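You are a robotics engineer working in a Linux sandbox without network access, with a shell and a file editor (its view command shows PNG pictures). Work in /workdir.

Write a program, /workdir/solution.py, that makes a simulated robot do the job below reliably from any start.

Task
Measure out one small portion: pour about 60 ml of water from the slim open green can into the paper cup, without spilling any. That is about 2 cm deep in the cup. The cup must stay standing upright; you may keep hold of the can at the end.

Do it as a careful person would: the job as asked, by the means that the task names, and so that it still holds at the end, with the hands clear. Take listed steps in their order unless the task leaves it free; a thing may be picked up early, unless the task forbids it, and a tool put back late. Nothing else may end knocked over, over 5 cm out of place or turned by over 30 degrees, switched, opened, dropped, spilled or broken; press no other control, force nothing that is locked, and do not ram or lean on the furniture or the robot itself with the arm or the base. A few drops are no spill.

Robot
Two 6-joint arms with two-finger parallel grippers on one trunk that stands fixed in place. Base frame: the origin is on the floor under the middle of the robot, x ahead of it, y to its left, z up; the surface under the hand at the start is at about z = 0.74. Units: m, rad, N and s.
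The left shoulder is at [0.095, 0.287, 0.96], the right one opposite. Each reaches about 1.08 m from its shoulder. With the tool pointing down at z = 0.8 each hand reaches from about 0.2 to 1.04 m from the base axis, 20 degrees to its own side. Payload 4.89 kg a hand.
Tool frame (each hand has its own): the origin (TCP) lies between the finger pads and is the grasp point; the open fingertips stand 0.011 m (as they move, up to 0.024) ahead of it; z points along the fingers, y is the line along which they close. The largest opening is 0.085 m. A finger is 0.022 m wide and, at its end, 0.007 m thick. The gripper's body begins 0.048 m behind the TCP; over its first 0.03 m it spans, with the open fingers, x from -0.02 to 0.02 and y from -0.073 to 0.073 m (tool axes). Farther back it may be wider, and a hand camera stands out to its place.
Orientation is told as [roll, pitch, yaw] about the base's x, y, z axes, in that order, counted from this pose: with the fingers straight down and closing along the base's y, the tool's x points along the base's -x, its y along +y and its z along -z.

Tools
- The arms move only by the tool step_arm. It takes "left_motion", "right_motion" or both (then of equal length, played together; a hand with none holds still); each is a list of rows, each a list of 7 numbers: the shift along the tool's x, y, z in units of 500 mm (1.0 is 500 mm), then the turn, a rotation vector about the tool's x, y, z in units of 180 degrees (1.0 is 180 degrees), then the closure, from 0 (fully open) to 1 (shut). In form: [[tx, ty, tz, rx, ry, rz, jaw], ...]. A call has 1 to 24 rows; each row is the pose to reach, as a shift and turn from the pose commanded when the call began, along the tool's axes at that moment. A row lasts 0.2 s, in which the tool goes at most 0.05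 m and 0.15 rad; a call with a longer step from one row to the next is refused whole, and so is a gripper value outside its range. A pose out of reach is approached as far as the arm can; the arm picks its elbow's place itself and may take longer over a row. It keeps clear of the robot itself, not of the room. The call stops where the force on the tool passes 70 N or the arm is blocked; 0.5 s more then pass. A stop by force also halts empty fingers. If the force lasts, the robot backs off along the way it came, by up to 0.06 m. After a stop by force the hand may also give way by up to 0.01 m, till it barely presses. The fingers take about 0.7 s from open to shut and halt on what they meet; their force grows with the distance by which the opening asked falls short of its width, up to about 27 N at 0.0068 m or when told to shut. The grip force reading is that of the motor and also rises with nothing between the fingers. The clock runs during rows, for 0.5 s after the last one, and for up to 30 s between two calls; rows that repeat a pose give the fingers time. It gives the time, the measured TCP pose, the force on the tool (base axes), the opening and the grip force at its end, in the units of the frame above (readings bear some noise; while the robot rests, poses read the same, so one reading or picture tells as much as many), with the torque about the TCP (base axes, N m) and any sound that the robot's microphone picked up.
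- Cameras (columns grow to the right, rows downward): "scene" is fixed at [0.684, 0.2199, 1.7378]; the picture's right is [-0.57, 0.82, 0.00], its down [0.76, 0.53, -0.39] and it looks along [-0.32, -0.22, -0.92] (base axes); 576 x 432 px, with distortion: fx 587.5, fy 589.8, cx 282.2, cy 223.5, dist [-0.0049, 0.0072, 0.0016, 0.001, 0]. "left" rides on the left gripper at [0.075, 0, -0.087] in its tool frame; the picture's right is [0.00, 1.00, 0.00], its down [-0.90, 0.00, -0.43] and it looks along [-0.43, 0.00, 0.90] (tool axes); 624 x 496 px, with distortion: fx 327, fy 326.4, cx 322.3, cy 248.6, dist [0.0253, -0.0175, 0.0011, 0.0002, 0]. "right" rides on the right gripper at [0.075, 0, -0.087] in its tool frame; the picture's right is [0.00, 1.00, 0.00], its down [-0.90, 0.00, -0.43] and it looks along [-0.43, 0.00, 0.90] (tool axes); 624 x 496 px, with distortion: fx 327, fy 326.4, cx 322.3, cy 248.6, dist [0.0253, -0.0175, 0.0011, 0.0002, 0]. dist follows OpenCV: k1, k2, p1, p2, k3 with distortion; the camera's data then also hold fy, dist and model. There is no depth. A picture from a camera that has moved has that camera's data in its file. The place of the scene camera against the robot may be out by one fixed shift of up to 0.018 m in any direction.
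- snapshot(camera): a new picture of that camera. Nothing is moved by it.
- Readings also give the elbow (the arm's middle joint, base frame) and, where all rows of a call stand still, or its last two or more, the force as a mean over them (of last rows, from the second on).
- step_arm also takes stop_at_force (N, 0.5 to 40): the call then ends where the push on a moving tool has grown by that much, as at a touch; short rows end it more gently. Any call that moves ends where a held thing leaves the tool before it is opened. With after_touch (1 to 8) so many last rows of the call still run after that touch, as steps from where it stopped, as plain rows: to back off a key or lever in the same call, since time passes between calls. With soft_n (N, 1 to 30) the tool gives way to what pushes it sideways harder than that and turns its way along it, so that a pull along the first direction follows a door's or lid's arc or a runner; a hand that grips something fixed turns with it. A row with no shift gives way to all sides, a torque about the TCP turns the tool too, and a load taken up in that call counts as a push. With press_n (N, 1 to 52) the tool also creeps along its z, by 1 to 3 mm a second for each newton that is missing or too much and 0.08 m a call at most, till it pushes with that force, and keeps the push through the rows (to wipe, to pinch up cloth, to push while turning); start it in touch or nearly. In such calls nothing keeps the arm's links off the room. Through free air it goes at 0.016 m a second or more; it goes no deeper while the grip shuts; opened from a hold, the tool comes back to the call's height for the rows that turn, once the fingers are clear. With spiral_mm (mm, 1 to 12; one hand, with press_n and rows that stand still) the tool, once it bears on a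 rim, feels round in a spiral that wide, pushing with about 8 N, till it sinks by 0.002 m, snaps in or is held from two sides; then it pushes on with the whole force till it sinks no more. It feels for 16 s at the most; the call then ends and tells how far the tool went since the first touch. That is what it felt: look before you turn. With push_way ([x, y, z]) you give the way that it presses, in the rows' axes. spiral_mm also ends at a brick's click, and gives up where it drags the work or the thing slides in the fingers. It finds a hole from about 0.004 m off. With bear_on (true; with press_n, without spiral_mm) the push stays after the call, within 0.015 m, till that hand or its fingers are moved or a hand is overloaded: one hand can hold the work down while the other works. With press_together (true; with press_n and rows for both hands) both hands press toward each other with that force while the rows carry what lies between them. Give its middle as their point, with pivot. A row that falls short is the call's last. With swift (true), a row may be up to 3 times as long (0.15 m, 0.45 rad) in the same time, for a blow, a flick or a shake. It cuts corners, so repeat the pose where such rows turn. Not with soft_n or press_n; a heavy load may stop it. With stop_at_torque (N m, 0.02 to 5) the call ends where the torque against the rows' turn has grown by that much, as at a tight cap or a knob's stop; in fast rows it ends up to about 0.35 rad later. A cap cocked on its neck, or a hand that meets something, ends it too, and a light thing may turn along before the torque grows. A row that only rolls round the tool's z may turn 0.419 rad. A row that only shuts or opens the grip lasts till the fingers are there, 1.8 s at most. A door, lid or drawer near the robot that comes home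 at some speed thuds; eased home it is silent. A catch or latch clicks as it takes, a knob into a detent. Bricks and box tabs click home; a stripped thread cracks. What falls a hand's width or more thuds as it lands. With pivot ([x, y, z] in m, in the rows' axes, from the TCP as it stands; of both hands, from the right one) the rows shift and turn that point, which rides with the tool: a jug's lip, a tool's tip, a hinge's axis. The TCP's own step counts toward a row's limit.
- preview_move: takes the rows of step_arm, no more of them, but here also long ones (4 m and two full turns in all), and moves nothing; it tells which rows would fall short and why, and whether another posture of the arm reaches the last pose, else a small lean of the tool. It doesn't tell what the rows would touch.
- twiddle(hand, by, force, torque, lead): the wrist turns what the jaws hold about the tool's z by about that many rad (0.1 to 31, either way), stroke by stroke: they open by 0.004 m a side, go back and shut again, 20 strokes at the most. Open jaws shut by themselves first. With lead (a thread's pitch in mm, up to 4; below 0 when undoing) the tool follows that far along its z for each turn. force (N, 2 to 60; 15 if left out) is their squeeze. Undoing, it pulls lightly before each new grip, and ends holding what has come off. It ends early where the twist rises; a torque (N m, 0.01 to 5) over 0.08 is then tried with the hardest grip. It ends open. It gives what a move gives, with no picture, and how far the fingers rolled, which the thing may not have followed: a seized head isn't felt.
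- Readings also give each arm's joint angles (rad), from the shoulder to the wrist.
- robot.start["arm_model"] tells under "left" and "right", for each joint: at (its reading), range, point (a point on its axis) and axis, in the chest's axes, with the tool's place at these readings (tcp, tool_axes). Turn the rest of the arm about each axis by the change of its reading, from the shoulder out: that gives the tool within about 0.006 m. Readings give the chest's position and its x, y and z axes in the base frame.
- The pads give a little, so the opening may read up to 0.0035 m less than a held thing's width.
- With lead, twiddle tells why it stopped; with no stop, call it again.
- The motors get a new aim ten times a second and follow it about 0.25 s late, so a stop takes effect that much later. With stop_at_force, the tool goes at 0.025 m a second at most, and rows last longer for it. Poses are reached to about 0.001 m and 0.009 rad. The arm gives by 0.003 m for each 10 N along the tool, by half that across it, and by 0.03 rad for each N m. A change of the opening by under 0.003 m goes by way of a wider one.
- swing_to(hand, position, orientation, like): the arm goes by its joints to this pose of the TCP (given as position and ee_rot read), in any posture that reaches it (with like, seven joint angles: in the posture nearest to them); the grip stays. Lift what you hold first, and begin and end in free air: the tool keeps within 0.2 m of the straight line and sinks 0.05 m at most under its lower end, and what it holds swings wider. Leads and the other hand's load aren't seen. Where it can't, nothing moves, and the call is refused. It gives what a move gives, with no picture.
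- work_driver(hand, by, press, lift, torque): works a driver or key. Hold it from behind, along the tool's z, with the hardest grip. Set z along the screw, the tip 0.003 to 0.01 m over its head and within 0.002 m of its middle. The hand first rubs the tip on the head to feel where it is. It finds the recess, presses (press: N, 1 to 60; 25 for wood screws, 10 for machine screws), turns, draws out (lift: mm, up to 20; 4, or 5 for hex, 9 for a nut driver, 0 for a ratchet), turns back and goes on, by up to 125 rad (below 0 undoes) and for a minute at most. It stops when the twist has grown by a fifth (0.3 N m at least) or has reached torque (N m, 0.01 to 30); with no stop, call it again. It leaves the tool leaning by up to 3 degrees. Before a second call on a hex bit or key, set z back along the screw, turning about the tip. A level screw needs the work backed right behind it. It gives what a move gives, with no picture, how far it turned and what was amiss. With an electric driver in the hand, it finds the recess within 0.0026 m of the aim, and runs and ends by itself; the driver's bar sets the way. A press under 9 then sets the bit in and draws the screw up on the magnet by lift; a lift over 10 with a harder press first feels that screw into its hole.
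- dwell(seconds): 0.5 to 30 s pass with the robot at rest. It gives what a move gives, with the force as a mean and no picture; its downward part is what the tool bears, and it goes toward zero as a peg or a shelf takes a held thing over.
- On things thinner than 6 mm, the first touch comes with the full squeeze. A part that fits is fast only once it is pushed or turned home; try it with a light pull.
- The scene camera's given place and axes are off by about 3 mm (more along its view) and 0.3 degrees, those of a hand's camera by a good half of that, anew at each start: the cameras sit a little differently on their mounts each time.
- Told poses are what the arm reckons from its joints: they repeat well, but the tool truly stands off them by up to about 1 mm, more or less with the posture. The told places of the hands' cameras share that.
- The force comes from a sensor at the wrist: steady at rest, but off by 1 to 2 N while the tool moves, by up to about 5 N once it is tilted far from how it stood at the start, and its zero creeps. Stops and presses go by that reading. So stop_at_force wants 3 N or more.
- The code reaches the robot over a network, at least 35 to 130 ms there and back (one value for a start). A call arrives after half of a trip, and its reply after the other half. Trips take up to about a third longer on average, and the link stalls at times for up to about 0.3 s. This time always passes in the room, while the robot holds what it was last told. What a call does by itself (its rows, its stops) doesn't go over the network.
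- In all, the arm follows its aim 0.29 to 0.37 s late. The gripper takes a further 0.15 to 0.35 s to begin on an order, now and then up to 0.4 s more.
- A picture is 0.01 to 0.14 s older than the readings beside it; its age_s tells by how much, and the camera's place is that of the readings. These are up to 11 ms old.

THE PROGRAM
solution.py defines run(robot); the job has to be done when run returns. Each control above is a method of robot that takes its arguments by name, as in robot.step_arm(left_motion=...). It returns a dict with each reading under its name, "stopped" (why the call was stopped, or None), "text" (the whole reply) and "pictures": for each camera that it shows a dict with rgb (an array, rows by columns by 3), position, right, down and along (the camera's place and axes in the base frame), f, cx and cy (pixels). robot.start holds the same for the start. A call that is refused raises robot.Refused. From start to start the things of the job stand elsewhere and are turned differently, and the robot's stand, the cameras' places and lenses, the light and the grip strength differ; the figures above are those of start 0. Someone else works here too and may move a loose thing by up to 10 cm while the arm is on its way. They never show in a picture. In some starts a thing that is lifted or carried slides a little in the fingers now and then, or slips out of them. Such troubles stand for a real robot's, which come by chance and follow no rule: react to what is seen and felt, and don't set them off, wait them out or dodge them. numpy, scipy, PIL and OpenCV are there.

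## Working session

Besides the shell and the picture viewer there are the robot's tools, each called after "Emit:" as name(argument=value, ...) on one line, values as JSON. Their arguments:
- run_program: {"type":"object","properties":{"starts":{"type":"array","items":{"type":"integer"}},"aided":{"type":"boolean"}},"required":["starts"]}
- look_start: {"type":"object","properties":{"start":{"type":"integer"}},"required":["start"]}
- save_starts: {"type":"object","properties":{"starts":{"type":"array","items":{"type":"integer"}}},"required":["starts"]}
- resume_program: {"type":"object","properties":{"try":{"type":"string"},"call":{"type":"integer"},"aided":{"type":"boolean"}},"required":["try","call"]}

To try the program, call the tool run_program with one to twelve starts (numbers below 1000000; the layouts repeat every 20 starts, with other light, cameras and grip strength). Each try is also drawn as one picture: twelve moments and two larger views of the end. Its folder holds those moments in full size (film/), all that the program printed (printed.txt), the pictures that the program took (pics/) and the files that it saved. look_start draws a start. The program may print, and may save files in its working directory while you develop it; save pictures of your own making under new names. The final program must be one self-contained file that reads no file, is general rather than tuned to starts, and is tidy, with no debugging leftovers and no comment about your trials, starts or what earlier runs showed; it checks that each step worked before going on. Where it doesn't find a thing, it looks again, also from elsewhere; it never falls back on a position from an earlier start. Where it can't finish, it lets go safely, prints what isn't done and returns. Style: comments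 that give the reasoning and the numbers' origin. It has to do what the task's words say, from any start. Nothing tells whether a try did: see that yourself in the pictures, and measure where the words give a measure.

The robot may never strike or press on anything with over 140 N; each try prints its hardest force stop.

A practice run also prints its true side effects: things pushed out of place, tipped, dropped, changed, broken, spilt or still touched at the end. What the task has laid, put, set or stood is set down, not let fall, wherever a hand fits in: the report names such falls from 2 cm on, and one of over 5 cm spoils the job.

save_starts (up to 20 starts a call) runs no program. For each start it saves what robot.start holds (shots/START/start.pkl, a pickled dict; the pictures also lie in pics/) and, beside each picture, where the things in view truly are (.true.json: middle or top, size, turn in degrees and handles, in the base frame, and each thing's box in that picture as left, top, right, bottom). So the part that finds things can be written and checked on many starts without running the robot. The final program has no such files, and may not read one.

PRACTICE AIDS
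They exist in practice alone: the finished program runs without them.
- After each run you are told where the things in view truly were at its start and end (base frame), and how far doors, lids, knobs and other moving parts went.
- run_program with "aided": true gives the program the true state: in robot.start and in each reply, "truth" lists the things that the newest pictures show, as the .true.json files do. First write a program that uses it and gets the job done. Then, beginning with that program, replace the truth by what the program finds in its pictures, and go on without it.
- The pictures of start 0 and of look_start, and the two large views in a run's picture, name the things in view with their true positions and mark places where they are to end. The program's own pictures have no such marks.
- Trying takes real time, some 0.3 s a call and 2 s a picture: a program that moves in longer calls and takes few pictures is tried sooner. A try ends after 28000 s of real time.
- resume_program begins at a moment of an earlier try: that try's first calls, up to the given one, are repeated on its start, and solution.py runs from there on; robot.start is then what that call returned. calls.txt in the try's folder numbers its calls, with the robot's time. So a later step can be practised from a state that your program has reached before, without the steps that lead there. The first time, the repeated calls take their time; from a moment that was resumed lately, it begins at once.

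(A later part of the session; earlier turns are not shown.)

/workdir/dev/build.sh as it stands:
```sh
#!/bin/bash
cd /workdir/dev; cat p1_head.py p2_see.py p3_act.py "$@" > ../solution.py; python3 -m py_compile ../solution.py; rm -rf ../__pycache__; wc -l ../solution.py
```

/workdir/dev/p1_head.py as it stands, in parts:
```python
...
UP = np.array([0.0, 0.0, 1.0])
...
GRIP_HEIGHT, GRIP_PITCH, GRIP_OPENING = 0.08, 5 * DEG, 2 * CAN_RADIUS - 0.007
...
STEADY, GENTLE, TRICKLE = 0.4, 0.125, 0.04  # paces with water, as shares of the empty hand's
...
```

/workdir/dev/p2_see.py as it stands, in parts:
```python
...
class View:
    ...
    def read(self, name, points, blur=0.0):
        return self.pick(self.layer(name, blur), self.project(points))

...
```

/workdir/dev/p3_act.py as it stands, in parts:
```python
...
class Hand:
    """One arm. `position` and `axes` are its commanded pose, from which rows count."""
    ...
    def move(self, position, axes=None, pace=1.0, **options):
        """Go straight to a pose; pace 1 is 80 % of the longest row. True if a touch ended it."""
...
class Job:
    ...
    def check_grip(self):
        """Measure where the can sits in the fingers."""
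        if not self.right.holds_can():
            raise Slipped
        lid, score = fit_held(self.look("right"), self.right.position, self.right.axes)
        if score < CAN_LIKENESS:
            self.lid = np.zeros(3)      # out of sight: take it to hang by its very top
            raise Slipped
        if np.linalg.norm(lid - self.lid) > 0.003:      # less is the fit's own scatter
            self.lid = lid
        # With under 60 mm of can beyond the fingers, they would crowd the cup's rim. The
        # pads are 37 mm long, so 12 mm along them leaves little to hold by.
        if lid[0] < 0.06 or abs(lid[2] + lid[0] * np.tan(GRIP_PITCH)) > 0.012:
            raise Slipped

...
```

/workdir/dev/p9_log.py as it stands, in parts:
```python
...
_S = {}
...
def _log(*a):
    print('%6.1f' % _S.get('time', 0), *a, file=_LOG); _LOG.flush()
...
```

Emit:
run_program(starts=[0,2])

```text
start 0: the program ran to its end; ended at 104 s after 82 calls; force stops 0; side effects: none; picture: runs/008_start0/film.png
truly, at the start (base frame, m): open slim can middle [0.664, -0.029, 0.817], turned -143.0 degrees; paper cup middle [0.428, 0.154, 0.796], turned 125.0 degrees; back sanitizer bottle pump middle [0.529, 0.42, 0.942], slid to -0.0 (shut 0.0, open 0.013); front sanitizer bottle pump middle [0.5, 0.512, 0.95], slid to -0.0 (shut 0.0, open 0.013); back sanitizer bottle middle [0.532, 0.422, 0.831], turned -160.0 degrees; front sanitizer bottle middle [0.497, 0.509, 0.835], turned 172.0 degrees; acrylic pen tray middle [0.748, 0.444, 0.764], turned -157.0 degrees; marker cap middle [0.53, 0.319, 0.75], turned 46.0 degrees; marker middle [0.563, 0.285, 0.749], turned 46.0 degrees; plastic fork middle [0.636, 0.238, 0.744], turned 139.0 degrees; escape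 key middle [0.594, 0.198, 0.759], slid to 0.0 (shut 0.0, open 0.003)
truly, at the end (base frame, m): open slim can middle [0.538, 0.002, 0.873], turned -150.0 degrees; paper cup middle [0.428, 0.154, 0.796], turned 125.0 degrees; alt key middle [0.58, 0.089, 0.754], slid to 0.0 (shut 0.0, open 0.003); function key middle [0.561, 0.102, 0.754], slid to 0.0 (shut 0.0, open 0.003); space key middle [0.639, 0.049, 0.754], slid to 0.0 (shut 0.0, open 0.003); letter x key middle [0.601, 0.098, 0.755], slid to 0.0 (shut 0.0, open 0.003); letter c key middle [0.617, 0.087, 0.755], slid to 0.0 (shut 0.0, open 0.003); control key middle [0.541, 0.116, 0.754], slid to 0.0 (shut 0.0, open 0.003); letter z key middle [0.585, 0.109, 0.755], slid to 0.0 (shut 0.0, open 0.003); letter v key middle [0.632, 0.077, 0.755], slid to 0.0 (shut 0.0, open 0.003); letter b key middle [0.648, 0.066, 0.755], slid to 0.0 (shut 0.0, open 0.003); shift key middle [0.56, 0.126, 0.755], slid to 0.0 (shut 0.0, open 0.003); letter d key middle [0.619, 0.108, 0.756], slid to 0.0 (shut 0.0, open 0.003); letter s key middle [0.604, 0.119, 0.756], slid to 0.0 (shut 0.0, open 0.003); letter f key middle [0.635, 0.098, 0.756], slid to 0.0 (shut 0.0, open 0.003); letter n key middle [0.664, 0.055, 0.755], slid to 0.0 (shut 0.0, open 0.003)
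truly, parts that move: back sanitizer bottle pump slides from 0 (shut) to 13 (open) mm: -0 at the start, -0 to -0 on the way, -0 at the end; front sanitizer bottle pump slides from 0 (shut) to 13 (open) mm: -0 at the start, -0 to -0 on the way, -0 at the end; escape key slides from 0 (shut) to 3 (open) mm: 0 at the start, 0 to 0 on the way, 0 at the end; second alt key slides from 0 (shut) to 3 (open) mm: 0 at the start, 0 to 0 on the way, 0 at the end; system key slides from 0 (shut) to 3 (open) mm: 0 at the start, 0 to 0 on the way, 0 at the end; space key slides from 0 (shut) to 3 (open) mm: 0 at the start, 0 to 0 on the way, 0 at the end; menu key slides from 0 (shut) to 3 (open) mm: 0 at the start, 0 to 0 on the way, 0 at the end; chair left armrest slides from 0 (shut) to 70 (open) mm: 65 at the start, 65 to 65 on the way, 65 at the end
Poured about 59 ml, going by the water line.

start 2: the program ran to its end; ended at 104 s after 82 calls; force stops 0; side effects: none; picture: runs/008_start2/film.png
truly, at the start (base frame, m): open slim can middle [0.714, -0.029, 0.817], turned -143.0 degrees; paper cup middle [0.493, 0.14, 0.796], turned -29.0 degrees; back sanitizer bottle pump middle [0.579, 0.42, 0.942], slid to -0.0 (shut 0.0, open 0.013); front sanitizer bottle pump middle [0.55, 0.512, 0.95], slid to -0.0 (shut 0.0, open 0.013); back sanitizer bottle middle [0.582, 0.422, 0.831], turned -160.0 degrees; marker cap middle [0.58, 0.319, 0.75], turned 46.0 degrees; tick key middle [0.632, 0.18, 0.758], slid to 0.0 (shut 0.0, open 0.003); marker middle [0.613, 0.285, 0.749], turned 46.0 degrees; escape key middle [0.644, 0.198, 0.759], slid to 0.0 (shut 0.0, open 0.003); tab key middle [0.625, 0.162, 0.757], slid to 0.0 (shut 0.0, open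 0.003); caps key middle [0.616, 0.144, 0.756], slid to 0.0 (shut 0.0, open 0.003); one key middle [0.647, 0.169, 0.758], slid to 0.0 (shut 0.0, open 0.003); control key middle [0.591, 0.116, 0.754], slid to 0.0 (shut 0.0, open 0.003); shift key middle [0.61, 0.126, 0.755], slid to 0.0 (shut 0.0, open 0.003); front sanitizer bottle middle [0.547, 0.509, 0.835], turned 172.0 degrees; letter q key middle [0.645, 0.148, 0.757], slid to 0.0 (shut 0.0, open 0.003)
truly, at the end (base frame, m): open slim can middle [0.603, -0.015, 0.872], turned -145.0 degrees; paper cup middle [0.493, 0.14, 0.796], turned -29.0 degrees; space key middle [0.689, 0.049, 0.754], slid to 0.0 (shut 0.0, open 0.003); alt key middle [0.63, 0.089, 0.754], slid to 0.0 (shut 0.0, open 0.003); function key middle [0.611, 0.102, 0.754], slid to 0.0 (shut 0.0, open 0.003); letter c key middle [0.667, 0.087, 0.755], slid to 0.0 (shut 0.0, open 0.003); letter v key middle [0.682, 0.077, 0.755], slid to 0.0 (shut 0.0, open 0.003); letter x key middle [0.651, 0.098, 0.755], slid to 0.0 (shut 0.0, open 0.003); letter b key middle [0.698, 0.066, 0.755], slid to 0.0 (shut 0.0, open 0.003); letter z key middle [0.635, 0.109, 0.755], slid to 0.0 (shut 0.0, open 0.003); letter n key middle [0.714, 0.055, 0.755], slid to 0.0 (shut 0.0, open 0.003); control key middle [0.591, 0.116, 0.754], slid to 0.0 (shut 0.0, open 0.003); letter f key middle [0.685, 0.098, 0.756], slid to 0.0 (shut 0.0, open 0.003); letter d key middle [0.669, 0.108, 0.756], slid to 0.0 (shut 0.0, open 0.003); letter m key middle [0.729, 0.045, 0.755], slid to 0.0 (shut 0.0, open 0.003); letter g key middle [0.701, 0.087, 0.756], slid to 0.0 (shut 0.0, open 0.003)
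truly, parts that move: back sanitizer bottle pump slides from 0 (shut) to 13 (open) mm: -0 at the start, -0 to -0 on the way, -0 at the end; front sanitizer bottle pump slides from 0 (shut) to 13 (open) mm: -0 at the start, -0 to -0 on the way, -0 at the end; tick key slides from 0 (shut) to 3 (open) mm: 0 at the start, 0 to 0 on the way, 0 at the end; escape key slides from 0 (shut) to 3 (open) mm: 0 at the start, 0 to 0 on the way, 0 at the end; tab key slides from 0 (shut) to 3 (open) mm: 0 at the start, 0 to 0 on the way, 0 at the end; caps key slides from 0 (shut) to 3 (open) mm: 0 at the start, 0 to 0 on the way, 0 at the end; one key slides from 0 (shut) to 3 (open) mm: 0 at the start, 0 to 0 on the way, 0 at the end; control key slides from 0 (shut) to 3 (open) mm: 0 at the start, 0 to 0 on the way, 0 at the end
Poured about 62 ml, going by the water line.
```

```bash
cd /workdir/runs; cat 008_start0/log.txt; grep -E "held|LINE|gauge|hole" 008_start2/log.txt
```

```text
   5.6 #2 likely can_score [array([ 0.6612, -0.0275])]
   8.1 #5 inspect_can can_score [ 0.6656 -0.03  ] d [ 4.4 -2.5] score 0.46
   8.1 #5 hole 133 0.69
   8.1 #5 likely cup_score [array([0.4363, 0.1603])]
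  13.2 #9 watch_cup cup_score [0.4278 0.1561] d [-8.5 -4.1] score 0.74
  13.2 #9 sleeve 1.00
  15.4 #11 reach_for_can can_score [ 0.6656 -0.0306] d [ 0.  -0.6] score 0.58
  17.0 #13 reach_for_can can_score [ 0.6656 -0.0309] d [ 0.  -0.2] score 0.74
  18.5 #15 reach_for_can can_score [ 0.6648 -0.0315] d [-0.9 -0.6] score 0.74
  19.8 #17 reach_for_can can_score [ 0.6685 -0.0296] d [3.7 1.9] score 0.68
  21.3 #19 reach_for_can can_score [ 0.6663 -0.0306] d [-2.2 -1. ] score 0.62
  31.1 #26 held [ 74.4   2.2 -12.1] score 0.70 w 0.0535 F 15.3 tilt 0.24
  36.2 #32 check_cup cup_score [0.4278 0.1561] d [0. 0.] score 0.74
  38.9 #34 held [ 74.1   2.7 -11.1] score 0.69 w 0.0535 F 15.3 tilt 0.11
  38.9 #35 check_cup cup_score [0.428  0.1561] d [0.2 0. ] score 0.71
  40.6 #37 held [ 74.1   2.6 -11.3] score 0.68 w 0.0535 F 14.8 tilt 0.11
  40.6 #38 check_cup cup_score [0.428  0.1561] d [0.2 0. ] score 0.72
  46.8 #40 held [ 74.9   0.8 -13. ] score 0.72 w 0.0535 F 15.1 tilt 64.68
  46.8 #41 check_cup cup_score [0.4275 0.1559] d [-0.3 -0.3] score 0.71
  49.3 #43 held [ 74.8   1.5 -11.5] score 0.65 w 0.0535 F 15.8 tilt 64.57
  49.3 #44 check_cup cup_score [0.4269 0.1559] d [-0.9 -0.3] score 0.72
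  53.5 #46 held [ 75.2   1.5 -12.6] score 0.65 w 0.0535 F 15.1 tilt 76.53
  55.8 #48 held [ 75.    1.8 -12.3] score 0.68 w 0.0535 F 14.3 tilt 77.33
  59.0 #50 check_cup cup_score [0.4275 0.1564] d [-0.2  0.3] score 0.73
  59.0 #50 LINE depth 0.8 floor -0.7 step 0.008 ml 4.0 tilt 77.33
  59.0    gauge expected -33.0 poured 0.0 seen False water 103.9
  60.8 #52 held [ 74.8   1.3 -12.5] score 0.67 w 0.0535 F 14.7 tilt 78.77
  64.0 #54 check_cup cup_score [0.4275 0.1564] d [-0.2  0.3] score 0.73
  64.0 #54 LINE depth -5.2 floor -0.7 step 0.006 ml -11.7 tilt 78.77
  64.0    gauge expected -21.0 poured 0.0 seen False water 103.9
  65.9 #56 held [ 74.5   1.5 -12. ] score 0.67 w 0.0535 F 15.3 tilt 79.52
  69.4 #58 check_cup cup_score [0.4275 0.1566] d [-0.2  0.5] score 0.73
  69.4 #58 LINE depth -2.0 floor -0.7 step 0.031 ml -3.3 tilt 79.52
  69.4    gauge expected -9.0 poured 0.0 seen False water 103.9
  71.2 #60 held [ 75.6   2.  -12. ] score 0.68 w 0.0535 F 14.9 tilt 80.95
  74.5 #62 check_cup cup_score [0.4274 0.1564] d [-0.4  0.3] score 0.70
  74.5 #62 LINE depth 3.3 floor -0.7 step 0.047 ml 10.8 tilt 80.95
  74.5    gauge expected 3.0 poured 10.8 seen True water 103.9
  76.4 #64 held [ 75.2   1.8 -12.2] score 0.68 w 0.0535 F 14.4 tilt 81.91
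  79.6 #66 check_cup cup_score [0.4271 0.1564] d [-0.6  0.3] score 0.70
  79.6 #66 LINE depth 8.0 floor -0.7 step 0.041 ml 24.0 tilt 81.91
  79.6    gauge expected 22.8 poured 24.0 seen True water 111.6
  81.5 #68 held [ 74.9   1.7 -12. ] score 0.64 w 0.0535 F 15.0 tilt 83.29
  84.6 #70 check_cup cup_score [0.4274 0.1564] d [-0.4  0.3] score 0.71
  84.6 #70 LINE depth 14.5 floor -0.7 step 0.051 ml 43.1 tilt 83.29
  84.6    gauge expected 36.0 poured 43.1 seen True water 112.9
  86.2 #72 held [ 75.6   1.8 -12.2] score 0.65 w 0.0535 F 14.0 tilt 84.32
  89.4 #74 check_cup cup_score [0.4274 0.1564] d [-0.4  0.3] score 0.72
  89.4 #74 LINE depth 16.5 floor -0.7 step 0.056 ml 49.2 tilt 84.32
  89.4    gauge expected 51.5 poured 49.2 seen True water 120.0
  90.9 #76 held [ 75.4   1.5 -12.2] score 0.66 w 0.0535 F 14.6 tilt 84.77
  94.1 #78 check_cup cup_score [0.4274 0.1564] d [-0.4  0.3] score 0.71
  94.1 #78 LINE depth 19.8 floor -0.7 step 0.076 ml 59.2 tilt 84.66
  94.1    gauge expected 54.6 poured 59.2 seen True water 117.6
 104.0 #82 check_cup cup_score [0.428  0.1561] d [0.2 0. ] score 0.72
 104.0 #82 LINE depth 19.8 floor -0.7 step 0.082 ml 59.2 tilt 0.34
 104.0    gauge expected 59.2 poured 59.2 seen True water 122.2
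   8.3 #5 hole 135 0.70
  31.2 #26 held [ 74.5   1.2 -11.7] score 0.70 w 0.0532 F 19.2 tilt 0.07
  38.7 #34 held [ 74.5   2.2 -10.3] score 0.70 w 0.0532 F 18.8 tilt 0.21
  40.2 #37 held [ 74.6   1.8 -11.2] score 0.70 w 0.0532 F 19.5 tilt 0.21
  46.4 #40 held [ 74.3   0.8 -14. ] score 0.74 w 0.0529 F 17.8 tilt 63.77
  48.9 #43 held [ 73.6   0.5 -14.2] score 0.70 w 0.0529 F 17.7 tilt 63.77
  53.3 #46 held [ 73.1   1.  -13.3] score 0.67 w 0.0529 F 18.2 tilt 76.04
  55.5 #48 held [ 73.4   1.  -13.7] score 0.66 w 0.0529 F 17.2 tilt 76.94
  58.9 #50 LINE depth 6.3 floor -1.7 step 0.005 ml 21.9 tilt 76.94
  58.9    gauge expected -33.0 poured 0.0 seen False water 106.6
  60.7 #52 held [ 73.5   1.  -13.8] score 0.65 w 0.0529 F 18.3 tilt 78.29
  64.1 #54 LINE depth 27.3 floor -1.7 step 0.003 ml 86.9 tilt 78.29
  64.1    gauge expected -21.0 poured 0.0 seen False water 106.6
  66.0 #56 held [ 73.1   1.2 -13.7] score 0.64 w 0.0529 F 18.3 tilt 79.25
  69.3 #58 LINE depth 36.0 floor -1.7 step 0.007 ml 117.4 tilt 79.25
  69.3    gauge expected -9.0 poured 0.0 seen False water 106.6
  71.1 #60 held [ 73.9   0.  -13.8] score 0.65 w 0.0529 F 17.4 tilt 80.96
  74.3 #62 LINE depth 2.8 floor -1.7 step 0.034 ml 12.1 tilt 80.96
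  74.3    gauge expected 3.0 poured 12.1 seen True water 106.6
  76.1 #64 held [ 73.4   0.8 -13. ] score 0.67 w 0.0529 F 17.4 tilt 81.55
  79.3 #66 LINE depth 7.0 floor -1.7 step 0.039 ml 24.0 tilt 81.55
  79.3    gauge expected 24.1 poured 24.0 seen True water 115.8
  81.3 #68 held [ 73.1   0.5 -13.5] score 0.67 w 0.0529 F 17.5 tilt 83.27
  84.4 #70 LINE depth 11.0 floor -1.7 step 0.047 ml 35.6 tilt 83.21
  84.4    gauge expected 36.0 poured 35.6 seen True water 115.7
  86.2 #72 held [ 74.2   0.7 -13.3] score 0.68 w 0.0529 F 16.8 tilt 84.23
  89.5 #74 LINE depth 17.0 floor -1.7 step 0.065 ml 53.8 tilt 84.23
  89.5    gauge expected 47.6 poured 53.8 seen True water 115.3
  90.7 #76 held [ 74.    0.3 -13.4] score 0.67 w 0.0529 F 17.4 tilt 84.50
  94.0 #78 LINE depth 19.0 floor -1.7 step 0.066 ml 60.0 tilt 84.50
  94.0    gauge expected 56.9 poured 60.0 seen True water 121.4
 103.8 #82 LINE depth 19.8 floor -1.7 step 0.081 ml 62.4 tilt 0.28
 103.8    gauge expected 60.0 poured 62.4 seen True water 124.5
```

View /workdir/runs/008_start0/film.png

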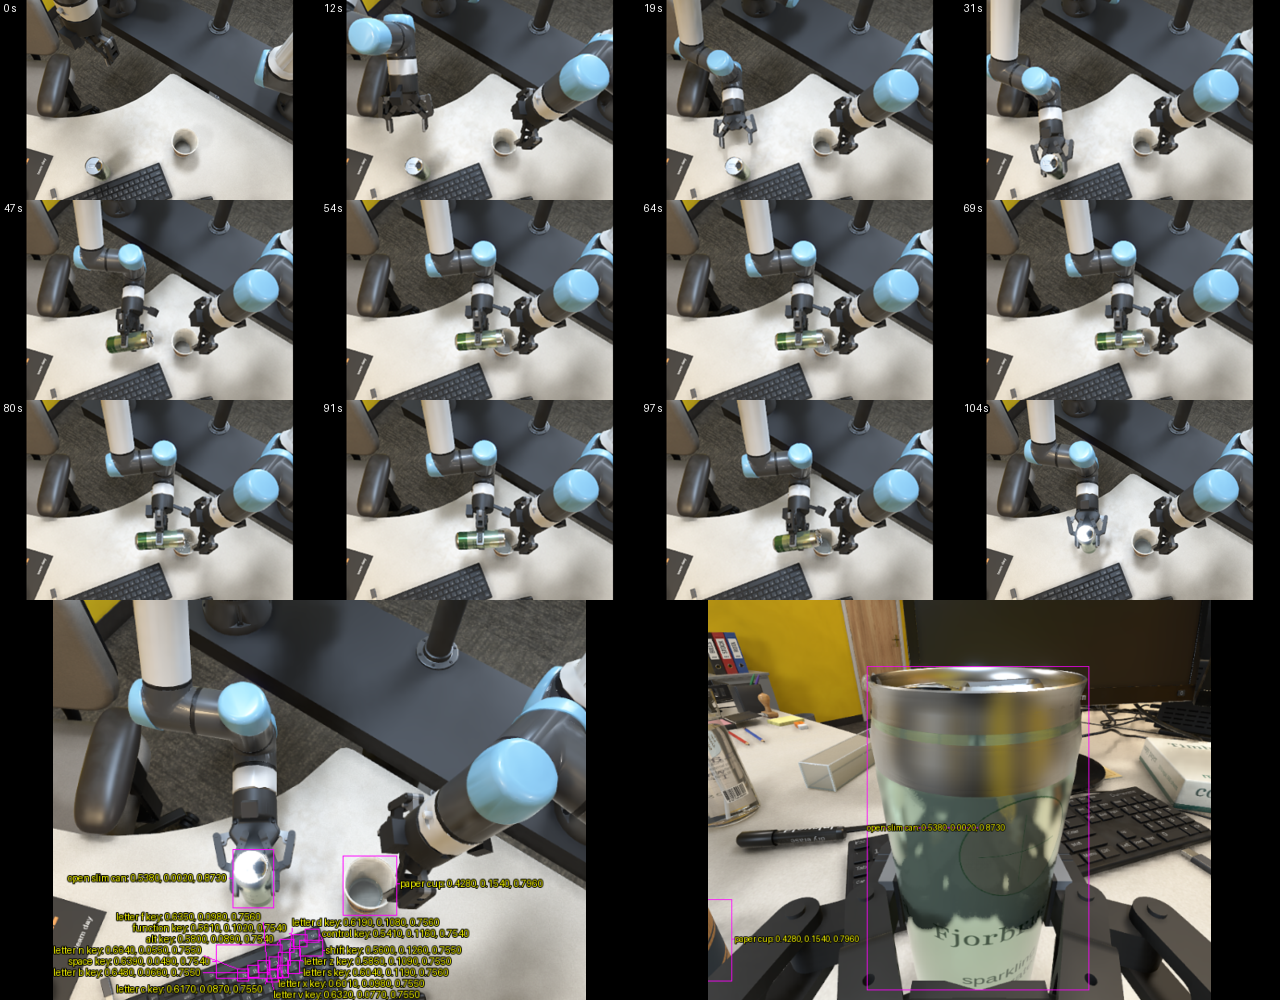

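```bash
cd /workdir/dev; python3 - <<'E'
s=open('p3_act.py').read()
s=s.replace("""        # With under 60 mm of can beyond the fingers, they would crowd the cup's rim. The
        # pads are 37 mm long, so 12 mm along them leaves little to hold by.
        if lid[0] < 0.06 or abs(lid[2] + lid[0] * np.tan(GRIP_PITCH)) > 0.012:
""","""        # With under 60 mm of can beyond the fingers, they would crowd the cup's rim. The
        # pads end 19 mm ahead of the TCP: half-way there, little is left to hold by.
        if lid[0] < 0.06 or lid[2] + lid[0] * np.tan(GRIP_PITCH) > 0.009:
""")
open('p3_act.py','w').write(s)
E
cat > p9_weigh.py <<'E'

_load = Hand.load
_W = []
def _l(self):
    _W.append(_load(self)); return _W[-1]
Hand.load = _l
_run2 = run
def run(robot):
    _run2(robot)
    h = _S['job'].right; full = _W[-1]; empty = _W[-2]; w = []
    for d in (0.01, -0.01, 0.01):
        h.move(h.position + d * UP, pace=GENTLE); w.append(_load(h))
    _log(f'WEIGH held-empty {full-empty:.1f} lost {full-np.mean(w):.1f}', np.round(full - np.array(w)))
E
./build.sh p9_log.py p9_weigh.py
cat > summ.py <<'E'
import sys,re,glob,numpy as np
for d in sorted(sum([glob.glob(f'/workdir/runs/{a}*') for a in sys.argv[1:]],[]),key=lambda x:(x.split('_')[0],int(re.findall(r'start(\d+)',x)[0]))):
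    t=open(d+'/log.txt').read()
    def mn(k): 
        v=[float(x) for x in re.findall(k+r'.*score (\S+)',t)]; return '%.2f'%min(v) if v else '-'
    held=[[float(y) for y in x.split()] for x in re.findall(r'held \[(.*?)\]',t)]
    hs=[];last=None
    for h in held:
        if last is None or np.abs(np.array(h)-last).max()>3.5: hs.append('%.0f/%.0f'%(h[0],h[2])); last=np.array(h)
    g=re.findall(r'step (\S+) ml \S+ tilt (\S+)\n.*poured (\S+) seen (\S+) water (\S+)',t)
    print(d.split('/')[-1],'can',mn('inspect_can'),mn('reach_for'),mn('held'),'cup',mn('watch_cup'),mn('check_cup'),'hole',re.findall(r'hole (\d+ \S+)',t),'held',hs,'floor',re.findall(r'floor (\S+)',t)[-1:], 'prev',t.count('preview'))
    if g: print('    water',g[0][4],'->',g[-1][4],' '.join('%.0f%s(%.0f)'%(float(p),'' if s=='True' else '?',float(st)*100) for st,ti,p,s,w in g if float(p)>0),'tilt',g[-2][1],*re.findall(r'WEIGH.*',t),*re.findall(r'STOP.*',t))
E
```

```text
851 ../solution.py
```

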